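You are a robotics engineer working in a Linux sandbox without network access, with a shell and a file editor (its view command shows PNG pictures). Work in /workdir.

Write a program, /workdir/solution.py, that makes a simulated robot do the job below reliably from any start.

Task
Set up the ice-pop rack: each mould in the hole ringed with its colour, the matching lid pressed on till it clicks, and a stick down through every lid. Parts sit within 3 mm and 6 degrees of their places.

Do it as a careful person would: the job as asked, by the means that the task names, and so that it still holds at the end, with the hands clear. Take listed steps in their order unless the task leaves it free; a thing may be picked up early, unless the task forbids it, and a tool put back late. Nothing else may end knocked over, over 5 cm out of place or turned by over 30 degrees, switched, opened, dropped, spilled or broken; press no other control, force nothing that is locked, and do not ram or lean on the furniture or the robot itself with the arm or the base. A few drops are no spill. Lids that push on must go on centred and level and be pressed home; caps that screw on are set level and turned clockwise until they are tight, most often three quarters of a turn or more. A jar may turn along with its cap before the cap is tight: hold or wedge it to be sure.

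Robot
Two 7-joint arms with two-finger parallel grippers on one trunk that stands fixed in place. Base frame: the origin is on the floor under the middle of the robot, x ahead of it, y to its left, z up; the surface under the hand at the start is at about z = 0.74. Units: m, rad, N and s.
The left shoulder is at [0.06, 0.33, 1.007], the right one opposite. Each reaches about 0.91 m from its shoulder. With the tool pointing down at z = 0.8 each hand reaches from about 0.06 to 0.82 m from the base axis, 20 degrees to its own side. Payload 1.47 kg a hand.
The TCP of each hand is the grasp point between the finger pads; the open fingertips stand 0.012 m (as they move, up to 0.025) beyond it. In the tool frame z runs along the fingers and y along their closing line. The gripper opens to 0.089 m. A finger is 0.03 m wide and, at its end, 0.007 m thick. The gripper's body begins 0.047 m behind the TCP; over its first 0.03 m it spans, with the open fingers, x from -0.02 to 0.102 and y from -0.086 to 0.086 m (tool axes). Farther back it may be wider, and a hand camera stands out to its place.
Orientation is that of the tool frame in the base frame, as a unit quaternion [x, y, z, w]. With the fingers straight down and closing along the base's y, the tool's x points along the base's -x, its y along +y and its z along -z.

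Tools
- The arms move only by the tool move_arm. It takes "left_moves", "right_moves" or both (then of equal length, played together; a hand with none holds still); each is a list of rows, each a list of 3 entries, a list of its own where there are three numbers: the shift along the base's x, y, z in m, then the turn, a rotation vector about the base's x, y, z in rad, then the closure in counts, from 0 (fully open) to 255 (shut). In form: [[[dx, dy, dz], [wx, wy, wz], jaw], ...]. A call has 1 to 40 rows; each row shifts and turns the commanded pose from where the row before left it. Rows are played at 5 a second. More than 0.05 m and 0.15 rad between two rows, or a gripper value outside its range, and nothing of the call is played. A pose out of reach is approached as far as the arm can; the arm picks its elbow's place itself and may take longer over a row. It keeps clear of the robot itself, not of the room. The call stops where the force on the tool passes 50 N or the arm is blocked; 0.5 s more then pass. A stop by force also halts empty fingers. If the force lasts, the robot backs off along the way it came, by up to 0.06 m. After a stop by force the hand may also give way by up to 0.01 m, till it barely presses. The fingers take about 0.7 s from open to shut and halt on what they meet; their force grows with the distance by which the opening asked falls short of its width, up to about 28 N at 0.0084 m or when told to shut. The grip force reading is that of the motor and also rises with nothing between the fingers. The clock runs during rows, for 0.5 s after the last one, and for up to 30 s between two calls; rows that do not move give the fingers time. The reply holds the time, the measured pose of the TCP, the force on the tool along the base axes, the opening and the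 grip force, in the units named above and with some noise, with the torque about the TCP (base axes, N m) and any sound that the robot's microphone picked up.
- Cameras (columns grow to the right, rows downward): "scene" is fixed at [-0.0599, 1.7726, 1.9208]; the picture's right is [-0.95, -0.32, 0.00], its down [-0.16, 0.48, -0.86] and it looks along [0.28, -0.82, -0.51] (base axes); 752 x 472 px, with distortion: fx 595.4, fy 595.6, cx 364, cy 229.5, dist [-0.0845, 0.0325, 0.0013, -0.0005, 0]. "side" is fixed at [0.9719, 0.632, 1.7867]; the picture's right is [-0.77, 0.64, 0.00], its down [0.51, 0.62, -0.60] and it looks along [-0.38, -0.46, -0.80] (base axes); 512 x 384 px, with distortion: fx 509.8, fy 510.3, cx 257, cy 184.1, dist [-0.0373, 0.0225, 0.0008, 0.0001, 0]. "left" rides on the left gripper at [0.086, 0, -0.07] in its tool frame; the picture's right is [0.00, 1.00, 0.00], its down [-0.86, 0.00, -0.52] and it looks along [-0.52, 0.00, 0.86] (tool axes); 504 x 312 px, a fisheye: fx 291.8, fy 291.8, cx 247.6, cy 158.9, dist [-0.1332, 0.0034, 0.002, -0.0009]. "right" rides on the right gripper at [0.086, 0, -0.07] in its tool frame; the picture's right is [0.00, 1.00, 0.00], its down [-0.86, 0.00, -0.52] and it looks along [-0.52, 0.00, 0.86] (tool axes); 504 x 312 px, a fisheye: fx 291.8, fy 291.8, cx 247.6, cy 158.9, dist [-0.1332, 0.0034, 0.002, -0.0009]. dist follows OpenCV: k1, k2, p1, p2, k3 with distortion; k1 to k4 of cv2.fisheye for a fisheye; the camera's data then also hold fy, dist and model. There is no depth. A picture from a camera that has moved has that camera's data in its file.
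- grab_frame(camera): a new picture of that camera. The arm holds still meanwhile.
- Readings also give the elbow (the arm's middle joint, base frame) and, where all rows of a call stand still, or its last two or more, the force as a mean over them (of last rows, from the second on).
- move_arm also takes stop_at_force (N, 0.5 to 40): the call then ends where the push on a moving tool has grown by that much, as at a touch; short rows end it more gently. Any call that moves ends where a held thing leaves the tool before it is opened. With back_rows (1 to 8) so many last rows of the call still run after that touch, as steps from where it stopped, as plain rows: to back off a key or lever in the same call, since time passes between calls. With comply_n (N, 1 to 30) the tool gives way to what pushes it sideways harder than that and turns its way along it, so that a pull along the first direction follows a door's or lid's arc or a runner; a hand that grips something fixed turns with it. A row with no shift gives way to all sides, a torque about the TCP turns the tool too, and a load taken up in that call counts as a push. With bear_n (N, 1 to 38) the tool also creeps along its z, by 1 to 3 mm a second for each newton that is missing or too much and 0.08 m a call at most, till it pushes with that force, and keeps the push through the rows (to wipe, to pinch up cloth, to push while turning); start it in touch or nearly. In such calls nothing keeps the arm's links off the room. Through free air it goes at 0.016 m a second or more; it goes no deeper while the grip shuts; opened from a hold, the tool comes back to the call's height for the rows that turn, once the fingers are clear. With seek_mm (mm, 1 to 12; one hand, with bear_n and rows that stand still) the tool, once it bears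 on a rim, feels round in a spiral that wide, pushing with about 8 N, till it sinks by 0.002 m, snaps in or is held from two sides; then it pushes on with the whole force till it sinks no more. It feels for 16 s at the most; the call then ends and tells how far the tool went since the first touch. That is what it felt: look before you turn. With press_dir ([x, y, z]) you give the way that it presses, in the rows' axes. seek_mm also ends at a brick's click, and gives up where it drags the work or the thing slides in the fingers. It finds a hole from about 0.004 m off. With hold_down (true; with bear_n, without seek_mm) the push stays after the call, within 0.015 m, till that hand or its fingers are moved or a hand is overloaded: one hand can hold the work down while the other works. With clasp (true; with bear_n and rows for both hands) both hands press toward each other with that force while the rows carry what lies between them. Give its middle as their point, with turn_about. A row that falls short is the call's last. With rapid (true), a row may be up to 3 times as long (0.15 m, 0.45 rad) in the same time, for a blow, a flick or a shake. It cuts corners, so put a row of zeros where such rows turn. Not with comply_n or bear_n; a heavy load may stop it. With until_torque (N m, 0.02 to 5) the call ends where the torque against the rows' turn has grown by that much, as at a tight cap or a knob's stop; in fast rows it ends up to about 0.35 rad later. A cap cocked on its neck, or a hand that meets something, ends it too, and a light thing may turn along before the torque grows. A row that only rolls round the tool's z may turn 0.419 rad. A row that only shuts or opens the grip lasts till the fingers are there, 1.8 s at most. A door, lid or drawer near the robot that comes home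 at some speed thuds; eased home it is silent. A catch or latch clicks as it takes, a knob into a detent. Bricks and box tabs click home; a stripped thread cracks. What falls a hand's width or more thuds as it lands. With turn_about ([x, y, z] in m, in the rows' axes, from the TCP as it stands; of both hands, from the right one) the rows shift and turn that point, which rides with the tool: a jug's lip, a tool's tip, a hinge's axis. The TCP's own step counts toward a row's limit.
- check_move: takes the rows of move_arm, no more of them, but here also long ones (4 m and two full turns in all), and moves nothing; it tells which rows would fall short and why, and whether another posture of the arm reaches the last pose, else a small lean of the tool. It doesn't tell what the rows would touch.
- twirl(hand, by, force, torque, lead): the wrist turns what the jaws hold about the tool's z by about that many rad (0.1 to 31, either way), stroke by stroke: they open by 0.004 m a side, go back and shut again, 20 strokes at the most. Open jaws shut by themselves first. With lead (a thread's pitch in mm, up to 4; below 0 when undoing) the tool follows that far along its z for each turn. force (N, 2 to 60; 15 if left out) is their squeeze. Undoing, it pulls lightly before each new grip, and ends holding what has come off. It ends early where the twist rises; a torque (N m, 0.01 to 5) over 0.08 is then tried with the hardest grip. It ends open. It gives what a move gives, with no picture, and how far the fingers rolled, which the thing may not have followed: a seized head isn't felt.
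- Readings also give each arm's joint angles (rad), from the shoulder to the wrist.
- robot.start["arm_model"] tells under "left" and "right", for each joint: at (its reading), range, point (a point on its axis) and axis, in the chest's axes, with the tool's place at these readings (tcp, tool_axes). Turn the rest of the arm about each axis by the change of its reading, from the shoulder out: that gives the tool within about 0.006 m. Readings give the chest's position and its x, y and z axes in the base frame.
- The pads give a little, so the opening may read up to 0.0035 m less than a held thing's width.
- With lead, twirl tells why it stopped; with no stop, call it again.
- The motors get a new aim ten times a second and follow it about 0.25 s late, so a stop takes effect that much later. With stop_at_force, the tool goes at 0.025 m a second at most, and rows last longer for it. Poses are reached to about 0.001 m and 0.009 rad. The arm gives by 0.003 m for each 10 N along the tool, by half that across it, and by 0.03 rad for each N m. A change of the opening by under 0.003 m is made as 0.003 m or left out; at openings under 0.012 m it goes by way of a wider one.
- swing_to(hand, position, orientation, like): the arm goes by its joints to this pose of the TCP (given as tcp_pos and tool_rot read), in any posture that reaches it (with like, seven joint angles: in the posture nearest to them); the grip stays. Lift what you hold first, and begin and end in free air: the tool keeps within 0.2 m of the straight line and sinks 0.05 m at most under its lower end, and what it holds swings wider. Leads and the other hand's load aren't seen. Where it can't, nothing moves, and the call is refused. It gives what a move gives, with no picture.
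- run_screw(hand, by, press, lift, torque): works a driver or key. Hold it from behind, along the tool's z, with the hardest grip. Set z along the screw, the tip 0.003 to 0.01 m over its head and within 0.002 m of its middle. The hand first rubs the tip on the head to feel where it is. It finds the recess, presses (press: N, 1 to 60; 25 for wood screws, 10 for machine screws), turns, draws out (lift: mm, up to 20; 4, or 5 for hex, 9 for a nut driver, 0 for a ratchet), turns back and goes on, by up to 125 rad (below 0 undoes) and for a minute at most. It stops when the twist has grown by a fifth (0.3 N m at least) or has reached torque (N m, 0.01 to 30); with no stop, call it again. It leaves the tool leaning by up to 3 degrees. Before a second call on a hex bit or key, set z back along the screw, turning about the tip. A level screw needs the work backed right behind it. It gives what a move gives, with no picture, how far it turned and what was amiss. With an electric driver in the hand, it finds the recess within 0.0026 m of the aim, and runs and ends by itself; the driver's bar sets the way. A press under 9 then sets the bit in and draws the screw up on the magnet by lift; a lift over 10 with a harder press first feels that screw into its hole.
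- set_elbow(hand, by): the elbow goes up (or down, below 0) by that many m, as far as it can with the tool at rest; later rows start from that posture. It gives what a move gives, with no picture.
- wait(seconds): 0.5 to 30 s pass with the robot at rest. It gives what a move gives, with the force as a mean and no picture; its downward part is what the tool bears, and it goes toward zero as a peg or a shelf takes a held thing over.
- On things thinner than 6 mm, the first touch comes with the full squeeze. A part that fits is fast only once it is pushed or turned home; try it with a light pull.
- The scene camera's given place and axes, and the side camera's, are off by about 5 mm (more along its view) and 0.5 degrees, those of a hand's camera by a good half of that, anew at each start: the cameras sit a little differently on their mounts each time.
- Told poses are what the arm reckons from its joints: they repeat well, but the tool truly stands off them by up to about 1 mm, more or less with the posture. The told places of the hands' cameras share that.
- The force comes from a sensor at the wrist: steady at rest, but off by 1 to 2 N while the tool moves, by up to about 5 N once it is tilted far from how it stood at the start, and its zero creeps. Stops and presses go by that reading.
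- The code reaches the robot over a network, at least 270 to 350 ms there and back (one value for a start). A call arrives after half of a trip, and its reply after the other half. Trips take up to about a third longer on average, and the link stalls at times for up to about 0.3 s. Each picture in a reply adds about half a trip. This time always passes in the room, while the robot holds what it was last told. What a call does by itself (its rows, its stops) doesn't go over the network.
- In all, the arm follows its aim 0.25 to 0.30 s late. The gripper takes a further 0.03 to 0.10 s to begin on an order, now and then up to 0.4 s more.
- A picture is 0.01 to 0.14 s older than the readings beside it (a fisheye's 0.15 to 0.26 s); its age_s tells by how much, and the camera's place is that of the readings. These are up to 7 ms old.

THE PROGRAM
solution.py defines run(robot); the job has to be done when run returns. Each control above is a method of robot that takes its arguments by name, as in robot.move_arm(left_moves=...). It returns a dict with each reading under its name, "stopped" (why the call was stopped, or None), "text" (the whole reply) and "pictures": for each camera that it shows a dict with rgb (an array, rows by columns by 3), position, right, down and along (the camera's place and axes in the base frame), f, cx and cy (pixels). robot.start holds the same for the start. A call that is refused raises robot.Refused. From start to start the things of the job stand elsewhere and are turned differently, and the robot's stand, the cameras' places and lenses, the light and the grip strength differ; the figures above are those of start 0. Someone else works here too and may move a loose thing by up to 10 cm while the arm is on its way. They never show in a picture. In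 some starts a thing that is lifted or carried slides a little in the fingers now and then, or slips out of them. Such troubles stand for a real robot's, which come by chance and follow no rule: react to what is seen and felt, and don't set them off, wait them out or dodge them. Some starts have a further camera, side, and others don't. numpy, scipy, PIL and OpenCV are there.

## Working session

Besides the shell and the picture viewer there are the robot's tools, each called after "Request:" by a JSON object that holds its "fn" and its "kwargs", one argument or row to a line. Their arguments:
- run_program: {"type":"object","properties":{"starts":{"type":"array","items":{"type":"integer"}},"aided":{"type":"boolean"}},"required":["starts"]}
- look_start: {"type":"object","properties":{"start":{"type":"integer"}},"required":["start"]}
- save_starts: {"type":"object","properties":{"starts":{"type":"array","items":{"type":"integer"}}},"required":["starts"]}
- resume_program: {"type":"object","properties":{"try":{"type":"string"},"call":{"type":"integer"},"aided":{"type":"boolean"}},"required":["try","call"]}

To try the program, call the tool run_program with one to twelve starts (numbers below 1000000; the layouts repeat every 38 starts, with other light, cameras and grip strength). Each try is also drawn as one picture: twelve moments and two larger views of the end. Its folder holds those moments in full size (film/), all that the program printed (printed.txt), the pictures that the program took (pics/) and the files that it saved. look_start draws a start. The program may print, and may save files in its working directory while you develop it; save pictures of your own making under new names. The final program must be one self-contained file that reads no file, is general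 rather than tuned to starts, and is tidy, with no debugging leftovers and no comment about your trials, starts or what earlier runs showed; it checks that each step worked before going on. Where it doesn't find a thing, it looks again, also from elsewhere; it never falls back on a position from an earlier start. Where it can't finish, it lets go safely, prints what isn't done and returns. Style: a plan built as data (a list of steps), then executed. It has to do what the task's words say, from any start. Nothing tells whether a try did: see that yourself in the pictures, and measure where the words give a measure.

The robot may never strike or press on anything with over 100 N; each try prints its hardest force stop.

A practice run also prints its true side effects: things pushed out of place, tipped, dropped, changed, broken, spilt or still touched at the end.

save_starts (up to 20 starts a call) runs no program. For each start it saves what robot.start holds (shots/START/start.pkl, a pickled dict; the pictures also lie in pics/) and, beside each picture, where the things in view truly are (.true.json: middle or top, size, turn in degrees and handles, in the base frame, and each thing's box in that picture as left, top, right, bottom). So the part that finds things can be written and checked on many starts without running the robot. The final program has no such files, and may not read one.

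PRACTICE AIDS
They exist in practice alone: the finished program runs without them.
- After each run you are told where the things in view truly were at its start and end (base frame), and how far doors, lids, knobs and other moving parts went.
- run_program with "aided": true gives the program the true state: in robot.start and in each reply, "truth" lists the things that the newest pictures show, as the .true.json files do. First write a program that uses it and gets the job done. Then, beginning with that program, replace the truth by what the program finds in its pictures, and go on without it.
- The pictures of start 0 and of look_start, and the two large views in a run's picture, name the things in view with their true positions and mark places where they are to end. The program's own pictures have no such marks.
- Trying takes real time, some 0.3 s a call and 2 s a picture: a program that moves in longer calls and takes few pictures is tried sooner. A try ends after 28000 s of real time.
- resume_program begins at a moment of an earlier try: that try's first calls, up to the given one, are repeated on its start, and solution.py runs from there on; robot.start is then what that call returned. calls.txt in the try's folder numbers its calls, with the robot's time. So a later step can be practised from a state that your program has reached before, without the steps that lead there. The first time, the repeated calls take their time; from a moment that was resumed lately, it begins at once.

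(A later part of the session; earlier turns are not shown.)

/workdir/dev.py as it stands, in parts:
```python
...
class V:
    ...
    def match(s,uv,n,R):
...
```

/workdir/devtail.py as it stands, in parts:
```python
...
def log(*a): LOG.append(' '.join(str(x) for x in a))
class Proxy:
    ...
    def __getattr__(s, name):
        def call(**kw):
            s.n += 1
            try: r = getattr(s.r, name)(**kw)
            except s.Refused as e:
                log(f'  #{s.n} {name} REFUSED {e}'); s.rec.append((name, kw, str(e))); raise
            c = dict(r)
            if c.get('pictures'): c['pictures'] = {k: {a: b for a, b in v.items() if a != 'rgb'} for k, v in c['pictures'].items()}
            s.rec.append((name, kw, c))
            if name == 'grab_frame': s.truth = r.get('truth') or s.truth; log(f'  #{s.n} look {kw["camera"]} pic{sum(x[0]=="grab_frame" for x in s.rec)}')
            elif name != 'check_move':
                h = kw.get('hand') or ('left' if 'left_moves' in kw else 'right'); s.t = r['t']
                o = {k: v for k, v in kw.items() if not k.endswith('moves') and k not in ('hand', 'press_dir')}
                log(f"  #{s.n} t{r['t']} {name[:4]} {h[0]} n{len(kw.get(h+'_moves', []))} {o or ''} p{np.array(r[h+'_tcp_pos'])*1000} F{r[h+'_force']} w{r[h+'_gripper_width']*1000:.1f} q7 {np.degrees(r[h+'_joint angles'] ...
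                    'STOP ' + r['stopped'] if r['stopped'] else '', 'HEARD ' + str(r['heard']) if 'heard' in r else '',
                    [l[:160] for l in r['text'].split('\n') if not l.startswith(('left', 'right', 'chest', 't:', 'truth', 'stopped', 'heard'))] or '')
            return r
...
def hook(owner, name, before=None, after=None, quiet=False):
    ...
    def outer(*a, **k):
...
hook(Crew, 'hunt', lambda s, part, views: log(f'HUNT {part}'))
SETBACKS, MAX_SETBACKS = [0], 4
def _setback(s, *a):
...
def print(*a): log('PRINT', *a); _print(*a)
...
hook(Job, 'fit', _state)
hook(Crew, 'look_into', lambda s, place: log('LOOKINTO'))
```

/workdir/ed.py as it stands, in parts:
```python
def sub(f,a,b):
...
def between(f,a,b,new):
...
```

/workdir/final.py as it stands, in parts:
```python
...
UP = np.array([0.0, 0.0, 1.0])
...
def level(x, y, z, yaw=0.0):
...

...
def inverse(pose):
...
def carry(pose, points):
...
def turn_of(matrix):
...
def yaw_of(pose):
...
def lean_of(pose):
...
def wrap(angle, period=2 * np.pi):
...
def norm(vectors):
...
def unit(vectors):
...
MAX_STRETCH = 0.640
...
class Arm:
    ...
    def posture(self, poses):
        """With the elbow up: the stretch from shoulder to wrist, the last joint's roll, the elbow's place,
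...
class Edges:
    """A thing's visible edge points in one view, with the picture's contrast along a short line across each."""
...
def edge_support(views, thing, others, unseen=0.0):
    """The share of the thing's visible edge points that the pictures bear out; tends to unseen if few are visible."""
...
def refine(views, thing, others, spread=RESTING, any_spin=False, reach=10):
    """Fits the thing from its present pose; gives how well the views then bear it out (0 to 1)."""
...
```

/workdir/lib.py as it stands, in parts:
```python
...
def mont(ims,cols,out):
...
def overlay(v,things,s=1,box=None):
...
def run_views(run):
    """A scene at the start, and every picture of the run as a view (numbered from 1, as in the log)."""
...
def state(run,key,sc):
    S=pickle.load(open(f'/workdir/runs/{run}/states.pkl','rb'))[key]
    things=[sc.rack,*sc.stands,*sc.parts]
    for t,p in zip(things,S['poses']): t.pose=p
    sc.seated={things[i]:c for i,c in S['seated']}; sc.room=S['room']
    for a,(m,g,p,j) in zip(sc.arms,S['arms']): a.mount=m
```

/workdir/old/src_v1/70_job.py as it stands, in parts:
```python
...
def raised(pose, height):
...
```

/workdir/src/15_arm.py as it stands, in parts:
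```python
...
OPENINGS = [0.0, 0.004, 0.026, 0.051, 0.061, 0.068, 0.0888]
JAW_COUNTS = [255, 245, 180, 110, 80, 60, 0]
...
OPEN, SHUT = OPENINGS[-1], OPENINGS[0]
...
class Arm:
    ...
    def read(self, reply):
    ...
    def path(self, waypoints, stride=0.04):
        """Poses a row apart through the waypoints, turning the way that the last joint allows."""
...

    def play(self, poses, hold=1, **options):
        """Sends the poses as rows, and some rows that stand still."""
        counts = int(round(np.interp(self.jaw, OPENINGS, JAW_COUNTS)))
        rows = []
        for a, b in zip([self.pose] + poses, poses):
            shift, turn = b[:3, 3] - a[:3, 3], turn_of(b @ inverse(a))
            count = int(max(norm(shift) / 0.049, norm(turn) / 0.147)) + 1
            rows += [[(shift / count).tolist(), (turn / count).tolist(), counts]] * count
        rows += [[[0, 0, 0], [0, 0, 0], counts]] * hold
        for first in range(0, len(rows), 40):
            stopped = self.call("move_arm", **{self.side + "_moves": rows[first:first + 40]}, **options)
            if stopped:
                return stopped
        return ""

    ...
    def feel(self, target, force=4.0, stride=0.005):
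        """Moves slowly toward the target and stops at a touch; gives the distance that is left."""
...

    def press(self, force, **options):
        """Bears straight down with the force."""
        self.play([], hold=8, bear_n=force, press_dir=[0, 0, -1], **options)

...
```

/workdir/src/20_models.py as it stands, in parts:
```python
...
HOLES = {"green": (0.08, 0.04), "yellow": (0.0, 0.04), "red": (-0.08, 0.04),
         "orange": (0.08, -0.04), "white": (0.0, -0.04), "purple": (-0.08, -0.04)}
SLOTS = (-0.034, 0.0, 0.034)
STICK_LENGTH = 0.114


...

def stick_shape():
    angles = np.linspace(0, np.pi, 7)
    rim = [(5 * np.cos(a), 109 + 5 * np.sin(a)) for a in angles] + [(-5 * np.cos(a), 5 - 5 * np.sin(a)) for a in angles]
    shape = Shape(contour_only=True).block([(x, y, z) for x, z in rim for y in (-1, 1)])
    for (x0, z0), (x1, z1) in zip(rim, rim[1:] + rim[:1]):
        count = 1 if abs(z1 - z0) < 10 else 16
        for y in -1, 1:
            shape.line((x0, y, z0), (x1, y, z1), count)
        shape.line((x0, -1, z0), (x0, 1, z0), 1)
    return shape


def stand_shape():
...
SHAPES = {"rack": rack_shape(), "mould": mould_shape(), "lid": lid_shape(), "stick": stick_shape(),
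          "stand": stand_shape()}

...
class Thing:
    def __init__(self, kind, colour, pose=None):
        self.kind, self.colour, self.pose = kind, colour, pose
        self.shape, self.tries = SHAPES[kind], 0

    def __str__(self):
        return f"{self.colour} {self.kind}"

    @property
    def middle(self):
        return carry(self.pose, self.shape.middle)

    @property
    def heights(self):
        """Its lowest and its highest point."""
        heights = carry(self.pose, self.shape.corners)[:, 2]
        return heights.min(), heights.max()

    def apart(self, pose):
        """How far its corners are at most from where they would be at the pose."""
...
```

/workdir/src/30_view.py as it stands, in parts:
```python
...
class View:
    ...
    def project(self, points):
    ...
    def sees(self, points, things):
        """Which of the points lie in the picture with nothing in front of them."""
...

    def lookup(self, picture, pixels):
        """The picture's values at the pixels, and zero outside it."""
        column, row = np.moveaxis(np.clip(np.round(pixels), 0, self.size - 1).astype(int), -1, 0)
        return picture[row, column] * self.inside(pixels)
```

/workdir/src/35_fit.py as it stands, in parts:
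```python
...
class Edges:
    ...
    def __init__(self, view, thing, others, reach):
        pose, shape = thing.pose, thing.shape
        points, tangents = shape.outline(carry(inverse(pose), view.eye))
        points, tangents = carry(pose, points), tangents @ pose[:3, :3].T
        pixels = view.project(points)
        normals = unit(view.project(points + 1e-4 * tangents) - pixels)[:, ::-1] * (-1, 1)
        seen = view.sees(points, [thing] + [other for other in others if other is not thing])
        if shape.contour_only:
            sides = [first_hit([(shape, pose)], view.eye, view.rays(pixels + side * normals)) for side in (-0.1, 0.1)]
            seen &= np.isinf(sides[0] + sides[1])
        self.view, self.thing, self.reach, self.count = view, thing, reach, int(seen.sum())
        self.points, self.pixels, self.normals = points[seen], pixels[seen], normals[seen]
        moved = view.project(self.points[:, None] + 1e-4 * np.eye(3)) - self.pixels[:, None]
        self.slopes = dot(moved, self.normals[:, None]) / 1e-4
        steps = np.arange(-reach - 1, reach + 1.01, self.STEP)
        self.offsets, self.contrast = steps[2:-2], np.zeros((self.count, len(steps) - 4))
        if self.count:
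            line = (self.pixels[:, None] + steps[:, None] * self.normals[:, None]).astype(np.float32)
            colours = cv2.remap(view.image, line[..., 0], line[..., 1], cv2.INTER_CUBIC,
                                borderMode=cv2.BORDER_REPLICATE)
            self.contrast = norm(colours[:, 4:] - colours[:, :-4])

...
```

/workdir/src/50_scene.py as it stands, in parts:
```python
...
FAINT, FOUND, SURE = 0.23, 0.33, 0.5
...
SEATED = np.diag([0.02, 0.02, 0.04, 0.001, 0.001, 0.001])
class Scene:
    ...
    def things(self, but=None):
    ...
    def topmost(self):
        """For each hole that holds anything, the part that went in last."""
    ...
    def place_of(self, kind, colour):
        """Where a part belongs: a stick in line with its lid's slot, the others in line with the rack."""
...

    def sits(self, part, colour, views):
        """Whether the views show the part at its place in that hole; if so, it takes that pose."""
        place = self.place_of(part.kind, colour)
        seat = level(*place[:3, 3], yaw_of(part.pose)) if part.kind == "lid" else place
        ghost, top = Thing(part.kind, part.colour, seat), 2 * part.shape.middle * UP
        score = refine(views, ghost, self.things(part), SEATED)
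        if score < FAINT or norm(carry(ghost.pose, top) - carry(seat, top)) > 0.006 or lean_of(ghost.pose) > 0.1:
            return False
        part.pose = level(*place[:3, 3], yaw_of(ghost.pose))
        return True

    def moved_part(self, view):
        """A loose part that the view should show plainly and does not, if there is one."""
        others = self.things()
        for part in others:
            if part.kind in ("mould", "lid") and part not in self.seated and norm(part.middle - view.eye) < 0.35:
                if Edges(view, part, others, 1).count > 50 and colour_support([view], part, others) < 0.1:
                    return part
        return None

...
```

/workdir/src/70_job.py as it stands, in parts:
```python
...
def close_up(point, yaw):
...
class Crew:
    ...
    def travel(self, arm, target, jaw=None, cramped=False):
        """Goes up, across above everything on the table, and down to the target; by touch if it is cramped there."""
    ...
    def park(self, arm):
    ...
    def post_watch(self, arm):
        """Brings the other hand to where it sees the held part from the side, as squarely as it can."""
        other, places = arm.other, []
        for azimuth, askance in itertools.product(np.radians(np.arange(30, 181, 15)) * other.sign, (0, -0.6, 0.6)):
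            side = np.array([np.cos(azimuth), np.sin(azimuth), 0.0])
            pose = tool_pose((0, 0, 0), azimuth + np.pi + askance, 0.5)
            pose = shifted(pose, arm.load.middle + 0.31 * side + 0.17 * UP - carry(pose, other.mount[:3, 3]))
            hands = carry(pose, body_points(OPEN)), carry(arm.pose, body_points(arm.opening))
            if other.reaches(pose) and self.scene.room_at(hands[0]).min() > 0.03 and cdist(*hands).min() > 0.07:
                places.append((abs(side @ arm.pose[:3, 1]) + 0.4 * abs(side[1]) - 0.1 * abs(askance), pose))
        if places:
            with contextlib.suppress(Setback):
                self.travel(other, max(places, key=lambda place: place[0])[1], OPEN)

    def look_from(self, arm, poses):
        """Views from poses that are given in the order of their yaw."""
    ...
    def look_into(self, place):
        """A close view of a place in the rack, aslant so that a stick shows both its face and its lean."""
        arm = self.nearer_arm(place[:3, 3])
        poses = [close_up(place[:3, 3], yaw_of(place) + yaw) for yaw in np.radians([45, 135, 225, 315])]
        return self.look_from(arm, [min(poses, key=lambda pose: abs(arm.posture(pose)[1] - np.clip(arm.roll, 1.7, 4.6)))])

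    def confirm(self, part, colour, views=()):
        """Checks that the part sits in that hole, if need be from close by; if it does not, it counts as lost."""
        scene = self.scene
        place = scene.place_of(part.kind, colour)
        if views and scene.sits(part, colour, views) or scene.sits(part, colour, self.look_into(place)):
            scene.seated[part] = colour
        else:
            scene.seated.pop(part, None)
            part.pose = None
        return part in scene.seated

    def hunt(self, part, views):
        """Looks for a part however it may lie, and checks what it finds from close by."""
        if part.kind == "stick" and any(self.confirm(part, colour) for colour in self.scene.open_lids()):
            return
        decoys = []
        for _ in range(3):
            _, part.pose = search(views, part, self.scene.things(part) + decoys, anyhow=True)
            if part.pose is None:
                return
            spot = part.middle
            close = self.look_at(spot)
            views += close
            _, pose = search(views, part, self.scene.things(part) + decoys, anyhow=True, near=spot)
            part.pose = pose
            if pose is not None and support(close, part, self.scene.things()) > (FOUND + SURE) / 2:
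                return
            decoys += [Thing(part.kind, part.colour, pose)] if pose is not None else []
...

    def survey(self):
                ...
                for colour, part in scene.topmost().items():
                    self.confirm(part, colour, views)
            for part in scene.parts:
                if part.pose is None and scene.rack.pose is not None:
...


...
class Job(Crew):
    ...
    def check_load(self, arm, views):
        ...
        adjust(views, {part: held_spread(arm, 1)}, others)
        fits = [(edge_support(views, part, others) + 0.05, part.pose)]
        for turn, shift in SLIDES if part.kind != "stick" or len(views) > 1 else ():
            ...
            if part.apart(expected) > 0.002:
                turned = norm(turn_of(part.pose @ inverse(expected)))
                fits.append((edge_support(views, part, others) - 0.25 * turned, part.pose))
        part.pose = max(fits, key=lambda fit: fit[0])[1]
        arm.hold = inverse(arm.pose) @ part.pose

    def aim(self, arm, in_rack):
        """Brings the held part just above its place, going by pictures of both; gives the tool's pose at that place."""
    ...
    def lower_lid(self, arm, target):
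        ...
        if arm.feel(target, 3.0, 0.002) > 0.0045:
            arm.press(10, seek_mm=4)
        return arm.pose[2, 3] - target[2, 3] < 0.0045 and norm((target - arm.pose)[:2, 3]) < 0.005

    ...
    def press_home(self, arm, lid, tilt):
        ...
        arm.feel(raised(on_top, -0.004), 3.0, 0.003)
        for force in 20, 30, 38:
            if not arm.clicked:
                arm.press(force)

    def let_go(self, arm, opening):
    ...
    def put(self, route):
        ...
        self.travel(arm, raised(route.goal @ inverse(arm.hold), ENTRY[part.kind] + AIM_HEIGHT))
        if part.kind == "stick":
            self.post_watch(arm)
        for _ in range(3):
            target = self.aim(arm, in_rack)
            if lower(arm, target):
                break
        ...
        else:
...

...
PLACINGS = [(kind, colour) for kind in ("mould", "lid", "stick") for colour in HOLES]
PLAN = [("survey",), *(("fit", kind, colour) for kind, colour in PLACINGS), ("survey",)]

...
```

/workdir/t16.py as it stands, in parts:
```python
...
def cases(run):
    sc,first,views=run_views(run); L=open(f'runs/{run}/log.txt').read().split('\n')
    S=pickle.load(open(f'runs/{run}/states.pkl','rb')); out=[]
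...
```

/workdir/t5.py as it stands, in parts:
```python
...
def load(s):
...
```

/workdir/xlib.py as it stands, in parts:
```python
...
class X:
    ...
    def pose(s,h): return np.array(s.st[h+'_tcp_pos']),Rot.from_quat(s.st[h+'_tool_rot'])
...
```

```bash
cd /workdir && cat > e.py <<'EOF'
from ed import *
sub('70_job.py','''                turned = norm(turn_of(part.pose @ inverse(expected)))
                fits.append((edge_support(views, part, others) - 0.25 * turned, part.pose))
''','''                fits.append((edge_support(views, part, others) - 4 * part.apart(expected), part.pose))
''')
sub('70_job.py','others) + 0.05, part.pose)]','others) + 0.04, part.pose)]')
# stub
sub('20_models.py','''def stick_shape():
    angles = np.linspace(0, np.pi, 7)
    rim = [(5 * np.cos(a), 109 + 5 * np.sin(a)) for a in angles] + [(-5 * np.cos(a), 5 - 5 * np.sin(a)) for a in angles]
''','''def stick_shape(foot=0):
    arc = [(5 * np.cos(angle), 5 * np.sin(angle)) for angle in np.linspace(0, np.pi, 7)]
    rim = [(x, 109 + z) for x, z in arc] + [(-x, foot + 5 - z) for x, z in arc]
''')
sub('20_models.py','''          "stand": stand_shape()}''','''          "stand": stand_shape(), "stick's end": stick_shape(73)}''')
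between('50_scene.py','''        ghost, top = Thing(part.kind, part.colour, seat)''','''        part.pose = level(*place[:3, 3], yaw_of(ghost.pose))''','''        others, top = self.things(part), 2 * part.shape.middle * UP
        ghost = Thing("stick's end" if part.kind == "stick" else part.kind, part.colour, seat)
        score = refine(views, ghost, others, SEATED)
        # A stick takes on the colour of its lid, so only its edges count.
        seen = edge_support(views, ghost, others) > 0.6 if part.kind == "stick" else score > FAINT
        if not seen or norm(carry(ghost.pose, top) - carry(seat, top)) > 0.006 or lean_of(ghost.pose) > 0.1:
            return False
''')
sub('20_models.py','STICK_LENGTH = 0.114\n','')
# arm
between('15_arm.py','    def play(self','        rows += [[[0, 0, 0], [0, 0, 0], counts]] * hold','''    def steps(self, poses):
        """The shift and the turn that lead to each of the poses from the one before."""
        return [(b[:3, 3] - a[:3, 3], turn_of(b @ inverse(a))) for a, b in zip([self.pose] + poses, poses)]

    def can_go(self, pose):
        """Whether the arm gets to the pose without meeting its limits or the other arm."""
        rows = [[shift.tolist(), turn.tolist(), 0] for shift, turn in self.steps(self.path([pose])[::-3][::-1])]
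        with contextlib.suppress(self.robot.Refused):
            return "fall short" not in self.robot.check_move(**{self.side + "_moves": rows})["text"]
        return False

    def play(self, poses, hold=1, **options):
        """Sends the poses as rows, and some rows that stand still."""
        counts = int(round(np.interp(self.jaw, OPENINGS, JAW_COUNTS)))
        rows = []
        for shift, turn in self.steps(poses):
            count = int(max(norm(shift) / 0.049, norm(turn) / 0.147)) + 1
            rows += [[(shift / count).tolist(), (turn / count).tolist(), counts]] * count
''')
between('15_arm.py','    def press(self','    @property\n    def clicked','''    def seek(self):
        """Bears down lightly and feels round in a spiral till the held part sinks."""
        self.play([], hold=8, bear_n=10, press_dir=[0, 0, -1], seek_mm=4)

''')
sub('70_job.py','arm.press(10, seek_mm=4)','arm.seek()')
sub('70_job.py','''        for force in 20, 30, 38:
            if not arm.clicked:
                arm.press(force)
''','''        for force in 18, 30, 40:
            if not arm.clicked:
                arm.feel(raised(arm.pose, -0.025), force, 0.001)
''')
sub('70_job.py','''        if places:
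            with contextlib.suppress(Setback):
                self.travel(other, max(places, key=lambda place: place[0])[1], OPEN)
''','''        for _, pose in sorted(places, key=lambda place: -place[0]):
            if other.can_go(pose):
                with contextlib.suppress(Setback):
                    self.travel(other, pose, OPEN)
                return
''')
sub('70_job.py','''        if part.kind == "stick":
            self.post_watch(arm)
        for _ in range(3):
            target = self.aim(arm, in_rack)
''','''        for _ in range(3):
            if part.kind == "stick":
                self.post_watch(arm)
            target = self.aim(arm, in_rack)
            self.park(arm.other)
''')
sub('/workdir/devtail.py',"            elif name != 'check_move':","            elif name == 'check_move': log(f'  #{s.n} check', r['text'][:200])\n            else:")
EOF
python e.py; ./build.sh; cat > t18.py <<'EOF'
from lib import *
import re
for run in sys.argv[1:]:
    sc,first,views=run_views(run); L=open(f'runs/{run}/log.txt').read().split('\n'); S=pickle.load(open(f'runs/{run}/states.pkl','rb'))
    keys=[k for k in S if k[0]=='stick']; pos=[];neg=[]
    for i,l in enumerate(L):
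        if l.startswith('LOOKINTO'):
            m=next(re.match(r'  #(\d+) look \w+ pic(\d+)',x) for x in L[i:] if ' look ' in x); n,pic=int(m[1]),int(m[2]); v=views[pic]
            state(run,max((k for k in keys if S[k]['n']<=n),key=lambda k:(S[k]['n'],keys.index(k))),sc)
            T=[np.array(t['centre']) for t in v.truth if 'stick' in t['name']]
            for c in HOLES:
                place=sc.place_of('stick',c)
                d=norm(place[:2,3]-v.tool[:2,3])
                if d>0.13: continue
                g=Thing("stick's end",'wood',place); O=[t for t in sc.things() if t.kind!='stick' or norm(t.middle[:2]-place[:2,3])>0.02]
                refine([v],g,O,SEATED); e=edge_support([v],g,O)
                there=any(norm(t[:2]-place[:2,3])<0.01 and abs(t[2]-0.81)<0.004 for t in T)
                (pos if there else neg).append((round(e,2),abs(d-0.04)<0.005))
    print(run,'pos aimed',sorted(e for e,a in pos if a),'\n pos other',sorted(e for e,a in pos if not a),'\n neg',sorted(e for e,a in neg)[::-1][:12])
EOF
python t18.py 014_start3 014_start4 014_start5 | sed 's/np.float64//g; s/[()]//g'
```

```text
1709 final.py
014_start3 pos aimed [0.55, 0.68, 0.68, 0.69, 0.76, 0.76, 0.76, 0.77, 0.79] 
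 pos other [0.69, 0.7, 0.7, 0.71, 0.72, 0.72, 0.73, 0.74, 0.75, 0.76, 0.77, 0.79, 0.79, 0.79, 0.8, 0.8, 0.8, 0.8, 0.8, 0.82] 
 neg [0.59, 0.55, 0.55, 0.36, 0.36, 0.28, 0.27, 0.24, 0.22]
014_start4 pos aimed [0.62, 0.64, 0.72, 0.79, 0.79, 0.8, 0.8, 0.8, 0.8, 0.8] 
 pos other [0.64, 0.73, 0.76, 0.76, 0.77, 0.78, 0.78, 0.79, 0.8, 0.8, 0.8, 0.8, 0.8, 0.81, 0.84, 0.84] 
 neg [0.79, 0.72, 0.69, 0.65, 0.65, 0.63, 0.6, 0.55, 0.52, 0.5, 0.46, 0.45]
014_start5 pos aimed [0.67, 0.76, 0.78, 0.8, 0.8] 
 pos other [0.72, 0.74, 0.76, 0.76, 0.76, 0.78, 0.78, 0.78, 0.79, 0.8, 0.8] 
 neg [0.61, 0.56, 0.54, 0.51, 0.5, 0.44, 0.38, 0.29, 0.27, 0.22]
```

```bash
cd /workdir && python - <<'EOF'
s=open('t18.py').read()
s=s.replace("e=edge_support([v],g,O)","E=Edges(v,g,O,1); e=np.sum(E.contrast.max(1)>TH)/(E.count+10)").replace("import re","import re; TH=float(os.environ['TH'])")
s=s.replace("(pos if there else neg).append(","(pos if there else neg).append(").replace("    print(run,","    print(TH,run,").replace("'\\n pos other',sorted(e for e,a in pos if not a)","'other',sorted(e for e,a in pos if not a)[:5]").replace("if a),","if a)[:5],").replace("'\\n neg'","'neg'").replace("[:12]","[:6]")
open('t18.py','w').write(s)
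EOF
for t in 8 14 22; do TH=$t python t18.py 014_start3 014_start4 014_start5 | sed 's/np.float64//g; s/[()]//g'; done
```

```text
8.0 014_start3 pos aimed [0.78, 0.79, 0.79, 0.79, 0.79] other [0.74, 0.79, 0.79, 0.79, 0.79] neg [0.7, 0.68, 0.66, 0.3, 0.28, 0.27]
8.0 014_start4 pos aimed [0.79, 0.79, 0.79, 0.79, 0.79] other [0.78, 0.78, 0.78, 0.78, 0.78] neg [0.79, 0.75, 0.72, 0.69, 0.68, 0.59]
8.0 014_start5 pos aimed [0.76, 0.8, 0.8, 0.8, 0.8] other [0.76, 0.78, 0.79, 0.8, 0.8] neg [0.8, 0.59, 0.57, 0.56, 0.48, 0.35]
14.0 014_start3 pos aimed [0.77, 0.77, 0.78, 0.78, 0.79] other [0.74, 0.74, 0.75, 0.76, 0.76] neg [0.64, 0.6, 0.24, 0.19, 0.18, 0.1]
14.0 014_start4 pos aimed [0.74, 0.77, 0.77, 0.79, 0.79] other [0.63, 0.63, 0.63, 0.73, 0.74] neg [0.64, 0.6, 0.58, 0.55, 0.53, 0.52]
14.0 014_start5 pos aimed [0.69, 0.78, 0.8, 0.8, 0.8] other [0.65, 0.71, 0.74, 0.76, 0.76] neg [0.65, 0.51, 0.48, 0.42, 0.28, 0.25]
22.0 014_start3 pos aimed [0.47, 0.66, 0.68, 0.69, 0.73] other [0.39, 0.53, 0.57, 0.59, 0.62] neg [0.45, 0.4, 0.15, 0.12, 0.11, 0.06]
22.0 014_start4 pos aimed [0.45, 0.49, 0.7, 0.71, 0.73] other [0.43, 0.44, 0.46, 0.47, 0.51] neg [0.56, 0.53, 0.48, 0.48, 0.46, 0.45]
22.0 014_start5 pos aimed [0.51, 0.61, 0.71, 0.8, 0.8] other [0.35, 0.47, 0.61, 0.66, 0.66] neg [0.59, 0.45, 0.3, 0.28, 0.22, 0.19]
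```

```bash
cd /workdir && python - <<'EOF'
s=open('t18.py').read()
s=s.replace("E=Edges(v,g,O,1); e=np.sum(E.contrast.max(1)>TH)/(E.count+10)","sh=v.lookup(v.hsv[...,2],v.project(carry(g.pose,np.linspace(0.086,0.106,12)[:,None]*UP))); e=float(sh.std()/(sh.mean()+1e-6))")
s=s.replace("if d>0.13: continue","if d>0.13 or not v.sees(carry(place,np.array([0.09,0.1,0.11])[:,None]*UP),[t for t in sc.things() if t.kind!='stick']).all(): continue\n                az=np.degrees(abs(wrap(np.arctan2(*(v.eye-place[:3,3])[1::-1])-yaw_of(place),np.pi)))\n                if az<20: continue")
s=s[:s.index("    print(TH")]+"    print(run,'pos aimed',sorted(e for e,a in pos if a),'other',sorted(e for e,a in pos if not a)[-6:],'neg',sorted(e for e,a in neg))\n"
open('t18.py','w').write(s)
EOF
TH=0 python t18.py 014_start3 014_start4 014_start5 | sed 's/np.float64//g; s/[()]//g'
```

```text
014_start3 pos aimed [0.02, 0.03, 0.03, 0.04, 0.04, 0.05, 0.05, 0.08, 0.13] other [0.05, 0.06, 0.07, 0.07, 0.08, 0.1] neg [0.07, 0.07, 0.07, 0.15, 0.16, 0.18, 0.19, 0.49, 0.55]
014_start4 pos aimed [0.03, 0.03, 0.05, 0.05, 0.05, 0.06, 0.06, 0.06, 0.09, 0.09] other [0.05, 0.05, 0.05, 0.05, 0.06, 0.15] neg [0.02, 0.04, 0.05, 0.05, 0.06, 0.12, 0.16, 0.17, 0.19, 0.24, 0.34, 0.36, 0.39, 0.4, 0.58]
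014_start5 pos aimed [0.04, 0.04, 0.05, 0.06, 0.11] other [0.05, 0.05, 0.06, 0.06, 0.06, 0.09] neg [0.1, 0.16, 0.17, 0.36, 0.45, 0.48, 0.57]
```

```bash
cd /workdir && python - <<'EOF'
s=open('t18.py').read()
i=s.index("refine([v],g,O,SEATED)"); j=s.index("\n",i)
s=s[:i]+"e=band(v,place)"+s[j:]
s=s.replace("for run in sys.argv","""def band(view,place):
    across = unit(np.cross(place[:3, 3] - view.eye, UP))
    line = carry(place, np.linspace(0.085, 0.107, 12)[:, None] * UP)
    col=lambda p: np.stack([view.lookup(view.image[...,k],view.project(p)) for k in range(3)],-1)
    shares = []
    for offset in np.linspace(-0.003, 0.003, 7):
        left, b, right = (col(line + (offset + side) * across) for side in (-0.0065, 0, 0.0065))
        mid=np.median(b, axis=0); uneven = norm(b - mid)
        shares.append(np.mean(np.minimum(norm(left - mid), norm(right - mid)) > 2 * uneven + TH)*(mid[0]>mid[2]))
    return float(max(shares))
for run in sys.argv""").replace("if not a)[-6:]","if not a)[:6]")
open('t18.py','w').write(s)
EOF
for t in 8 14; do TH=$t python t18.py 014_start3 014_start4 014_start5 | sed 's/np.float64//g; s/[()]//g'; done
```

```text
014_start3 pos aimed [0.92, 0.92, 1.0, 1.0, 1.0, 1.0, 1.0, 1.0, 1.0] other [0.83, 0.83, 0.92, 0.92, 1.0, 1.0] neg [0.0, 0.0, 0.0, 0.0, 0.0, 0.08, 0.08, 0.42, 0.5]
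014_start4 pos aimed [0.92, 0.92, 0.92, 1.0, 1.0, 1.0, 1.0, 1.0, 1.0, 1.0] other [0.83, 0.92, 0.92, 0.92, 0.92, 1.0] neg [0.0, 0.0, 0.0, 0.0, 0.0, 0.08, 0.08, 0.17, 0.17, 0.25, 0.33, 1.0, 1.0, 1.0, 1.0]
014_start5 pos aimed [0.83, 0.92, 1.0, 1.0, 1.0] other [0.92, 0.92, 0.92, 0.92, 0.92, 0.92] neg [0.0, 0.0, 0.0, 0.17, 0.25, 0.33, 1.0]
014_start3 pos aimed [0.83, 0.92, 1.0, 1.0, 1.0, 1.0, 1.0, 1.0, 1.0] other [0.75, 0.83, 0.83, 0.83, 0.92, 1.0] neg [0.0, 0.0, 0.0, 0.0, 0.0, 0.08, 0.08, 0.42, 0.42]
014_start4 pos aimed [0.92, 0.92, 0.92, 0.92, 1.0, 1.0, 1.0, 1.0, 1.0, 1.0] other [0.75, 0.83, 0.92, 0.92, 0.92, 0.92] neg [0.0, 0.0, 0.0, 0.0, 0.0, 0.0, 0.08, 0.17, 0.17, 0.17, 0.33, 1.0, 1.0, 1.0, 1.0]
014_start5 pos aimed [0.83, 0.92, 1.0, 1.0, 1.0] other [0.75, 0.83, 0.83, 0.92, 0.92, 0.92] neg [0.0, 0.0, 0.0, 0.08, 0.25, 0.33, 1.0]
```

```bash
cd /workdir && python - <<'EOF'
s=open('t18.py').read()
s=s.replace("                (pos if there","                if not there and e>0.6:\n                    p=v.project(carry(place,(0,0,0.095))); x,y=int(np.clip(p[0],40,464)),int(np.clip(p[1],40,272)); IM.append(overlay(v,[g],3,(x-40,y-40,x+40,y+40))); print(c,d,az,len(T))\n                (pos if there").replace("def band","IM=[]\ndef band")+"mont(IM,5,'v/a.png')\n"
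open('t18b.py','w').write(s)
EOF
TH=10 python t18b.py 014_start4 014_start5 | grep -v pos
```

```text
white 0.07296771333570186 53.882850849225456 6
orange 0.07354492480470941 28.458038100805684 6
white 0.07409475644129039 36.118138114327415 6
white 0.07219459909754343 41.50488611860601 6
white 0.07274028418570497 46.95081196759614 6
```

View /workdir/v/a.png

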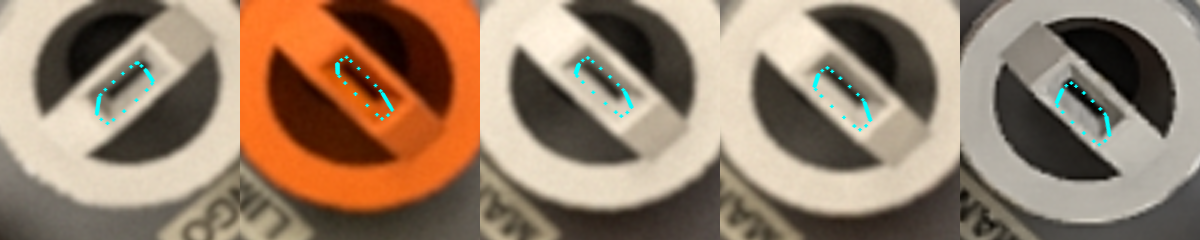

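```bash
cd /workdir && cat > e.py <<'EOF'
from ed import *
sub('20_models.py','def stick_shape(foot=0):','def stick_shape():')
sub('20_models.py','(-x, foot + 5 - z)','(-x, 5 - z)')
sub('20_models.py',''', "stick's end": stick_shape(73)}''','}')
between('50_scene.py','    def sits(','    def moved_part','''    def sits(self, part, colour, views):
        """Whether the views show the part at its place in that hole; if so, it takes that pose."""
        place = self.place_of(part.kind, colour)
        if part.kind == "stick":
            if not shows_stick(views[0], place):
                return False
            part.pose = place
            return True
        seat, top = level(*place[:3, 3], yaw_of(part.pose)), 2 * part.shape.middle * UP
        ghost = Thing(part.kind, part.colour, seat)
        score = refine(views, ghost, self.things(part), SEATED)
        if score < FAINT or norm(carry(ghost.pose, top) - carry(seat, top)) > 0.006 or lean_of(ghost.pose) > 0.1:
            return False
        part.pose = level(*place[:3, 3], yaw_of(ghost.pose))
        return True

''')
s=open('src/35_fit.py').read().rstrip('\n')+'''


def shows_stick(view, place):
    """Whether a stick stands out of a lid there: a band that is even in itself and differs from both its sides."""
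    across = unit(np.cross(place[:3, 3] - view.eye, UP))
    line, shares = carry(place, np.outer(np.linspace(0.085, 0.107, 12), UP)), []
    for offset in np.linspace(-0.003, 0.003, 7):
        left, band, right = (view.sample(view.project(line + (offset + side) * across)[None])[0]
                             for side in (-0.0065, 0, 0.0065))
        tone = np.median(band, axis=0)
        shares.append(np.mean(np.minimum(norm(left - tone), norm(right - tone)) > 2 * norm(band - tone) + 10))
    return max(shares) > 0.65


'''
open('src/35_fit.py','w').write(s)
sub('35_fit.py','''            line = (self.pixels[:, None] + steps[:, None] * self.normals[:, None]).astype(np.float32)
            colours = cv2.remap(view.image, line[..., 0], line[..., 1], cv2.INTER_CUBIC,
                                borderMode=cv2.BORDER_REPLICATE)
''','''            colours = view.sample(self.pixels[:, None] + steps[:, None] * self.normals[:, None])
''')
sub('30_view.py','    def lookup(self','''    def sample(self, lines):
        """The colours along lines of pixels."""
        return cv2.remap(self.image, lines.astype(np.float32), None, cv2.INTER_CUBIC, borderMode=cv2.BORDER_REPLICATE)

    def lookup(self''')
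between('70_job.py','        poses = [close_up(place[:3, 3], yaw_of(place)','    def confirm','''        poses = np.array([close_up(place[:3, 3], yaw_of(place) + yaw) for yaw in np.radians([45, 135, 225, 315])])
        stretch, roll = arm.posture(poses)[:2]
        effort = 40 * np.maximum(stretch, MAX_STRETCH) + abs(roll - arm.roll) + 9 * (abs(roll - np.pi) > 2.4)
        return self.look_from(arm, [poses[effort.argmin()]])

''')
sub('70_job.py','''                    self.confirm(part, colour, views)
''','''                    if part.kind != "stick":
                        self.confirm(part, colour, views)
''')
sub('70_job.py','''    def hunt(self, part, views):''','''    def inspect(self, colour):
        """Checks from close by that what went last into that hole is still in place."""
        part = self.scene.topmost().get(colour)
        if part:
            self.confirm(part, colour)

    def hunt(self, part, views):''')
sub('70_job.py','''for kind, colour in PLACINGS), ("survey",)]''','''for kind, colour in PLACINGS), *(("inspect", colour) for colour in HOLES)]''')
sub('/workdir/devtail.py',"hook(Crew, 'look_into'","hook(globals(), 'shows_stick', None, lambda r, m, view, place: log('    shows_stick', r))\nhook(Crew, 'look_into'")
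sub('/workdir/devtail.py',"SETBACKS, MAX_SETBACKS = [0], 4","SETBACKS, MAX_SETBACKS = [0], 7")
s=open('t18.py').read()
s=s.replace("""g=Thing("stick's end",'wood',place)""","g=0").replace("e=band(v,place)","e=float(shows_stick(v,place))")
open('t18.py','w').write(s)
EOF
python e.py; ./build.sh; TH=0 python t18.py 014_start3 014_start4 014_start5 | sed 's/np.float64//g; s/[()]//g'; tail -c 300 src/35_fit.py | cat -A | tail -4
```

```text
1734 final.py
014_start3 pos aimed [1.0, 1.0, 1.0, 1.0, 1.0, 1.0, 1.0, 1.0, 1.0] other [1.0, 1.0, 1.0, 1.0, 1.0, 1.0] neg [0.0, 0.0, 0.0, 0.0, 0.0, 0.0, 0.0, 0.0, 0.0]
014_start4 pos aimed [1.0, 1.0, 1.0, 1.0, 1.0, 1.0, 1.0, 1.0, 1.0, 1.0] other [1.0, 1.0, 1.0, 1.0, 1.0, 1.0] neg [0.0, 0.0, 0.0, 0.0, 0.0, 0.0, 0.0, 0.0, 0.0, 0.0, 0.0, 1.0, 1.0, 1.0, 1.0]
014_start5 pos aimed [1.0, 1.0, 1.0, 1.0, 1.0] other [1.0, 1.0, 1.0, 1.0, 1.0, 1.0] neg [0.0, 0.0, 0.0, 0.0, 0.0, 0.0, 1.0]
        shares.append(np.mean(np.minimum(norm(left - tone), norm(right - tone)) > 2 * norm(band - tone) + 10))$
    return max(shares) > 0.65$
$
$
```

```bash
cd /workdir && sed -n 699,712p runs/014_start4/log.txt | cut -c1-250; sed -n 247,261p runs/013_start2/log.txt | cut -c1-250; sed -n 748,767p runs/014_start4/log.txt | grep -v "^  #" | cut -c1-170
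```

```text
PICK wood stick [671.  238.  807.5] yaw 90.1 lean 0.2 by left lean -0>-0 w 0.002 cost 0.3 to white
  #437 t1029.9 move l n25  p[670.7 237.8 942.8] F[-0.5, -0.6, -0.3] w19.3 q7 -94 el1.22   
  #438 look left pic113
    track wood stand True e 0.82 moved [ 0.1  0.9 -0.6] 
  #439 t1032.0 move l n4  p[670.9 238.2 897.1] F[-0.5, -1.0, -0.1] w19.3 q7 -94 el1.21   
  #440 look left pic114
    track wood stand True e 0.79 moved [ 0.2 -0.1 -0.1] 
  #441 t1034.8 move l n7 {'stop_at_force': 4.0} p[671.1 238.1 866.5] F[-0.5, -0.8, -0.2] w19.3 q7 -96 el1.21   
  #442 t1036.6 move l n3  p[671.3 238.2 866.8] F[-0.2, -0.5, 0.1] w2.0 q7 -96 el1.21   
  #443 t1038.4 move l n5  p[671.7 238.5 913.2] F[-0.4, -0.9, -0.1] w2.0 q7 -95 el1.22   
PUT wood stick
  #444 t1041.7 move l n21  p[ 542.3   99.2 1001.7] F[0.1, -0.4, -0.2] w0.0 q7 -17 el1.28 STOP stopped in row 13 (left hand): the held thing left the tool; the commanded pose is now the measured one HEARD thud 
!! SETBACK the wood stick slipped out of the fingers
PRINT white stick: the wood stick slipped out of the fingers; looking again
  #141 t358.4 move r n17  p[ 379.5 -520.1 1049.8] F[-0.3, -0.2, 0.1] w62.7 q7 13 el1.30   
  #142 t363.2 move l n20  p[576.5 242.1 924. ] F[-0.5, -0.3, 0.1] w62.5 q7 -46 el1.28   
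  #143 t364.9 move l n4  p[576.1 243.8 894. ] F[-0.3, -0.3, 0.0] w62.5 q7 -44 el1.28   
  #144 look left pic41
    refine purple mould 0.71 (e 0.82) [576.4 242.9 776.6] yaw -180.0 lean 0.5 moved [-0.6 -0.4  0.1] | err [-1.6 -0.1 -0.4] yaw 38.0 truetilt 0
  #145 t367.1 move l n4  p[576.1 243.3 848.3] F[-0.5, -0.5, 0.2] w62.5 q7 -42 el1.27   
  #146 look left pic42
    refine purple mould 0.63 (e 0.74) [576.3 243.3 776.5] yaw -180.0 lean 0.5 moved [-0.1  0.3 -0.1] | err [-1.7  0.3 -0.5] yaw 38.0 truetilt 0
  #147 t369.9 move l n6 {'stop_at_force': 4.0} p[576.2 243.8 819.1] F[-0.4, -0.3, 0.1] w62.5 q7 -41 el1.26   
  #148 t371.8 move l n3  p[576.2 243.9 819.5] F[-0.4, -0.6, 0.4] w46.0 q7 -42 el1.26   
  #149 t373.4 move l n4  p[576.2 243.7 851.6] F[-0.3, -0.3, -0.2] w46.0 q7 -43 el1.27   
PUT purple mould
  #150 t376.0 move l n14  p[494.2 120.7 964.2] F[-0.4, -0.3, 0.3] w0.0 q7 -33 el1.30 STOP stopped in row 8 (left hand): the held thing left the tool; the commanded pose is now the measured one HEARD thud 
!! SETBACK the purple mould slipped out of the fingers
PRINT purple mould: the purple mould slipped out of the fingers; looking again
    refine white lid 0.65 (e 0.78) [458.7   8.7 824.4] yaw 179.7 lean 2.0 moved [ 0.7 -0.   0.3] 
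    refine purple lid 0.75 (e 0.76) [538.7   8.1 824.3] yaw -0.4 lean 2.3 moved [0.8 0.2 0.5] 
HUNT wood stick
LOOKINTO
    refine wood stick 0.00 (e 0.27) [456.9   8.5 811.3] yaw 179.7 lean 2.4 moved [-1.  -0.3  1.7] | err [78.9 -1.5  1.3] yaw -0.3 truetilt 1
LOOKINTO
    refine wood stick 0.00 (e 0.14) [539.1   6.7 808.6] yaw -3.4 lean 2.5 moved [ 1.1 -1.2 -0.7] | err [ 2.1 79.7 -1.4] yaw -3.4 truetilt 1
    search wood stick 0.82 [499.4 140.  742.4] yaw 87.2 lean 89.7 | err [-0.6  1.   1.4] yaw 0.2 truetilt 90
    search wood stick 0.85 [499.5 140.  742.3] yaw -92.8 lean 90.0 | err [-0.5  1.   1.3] yaw 0.2 truetilt 90
SURVEYED missing [] seated 16 cpu 140
```

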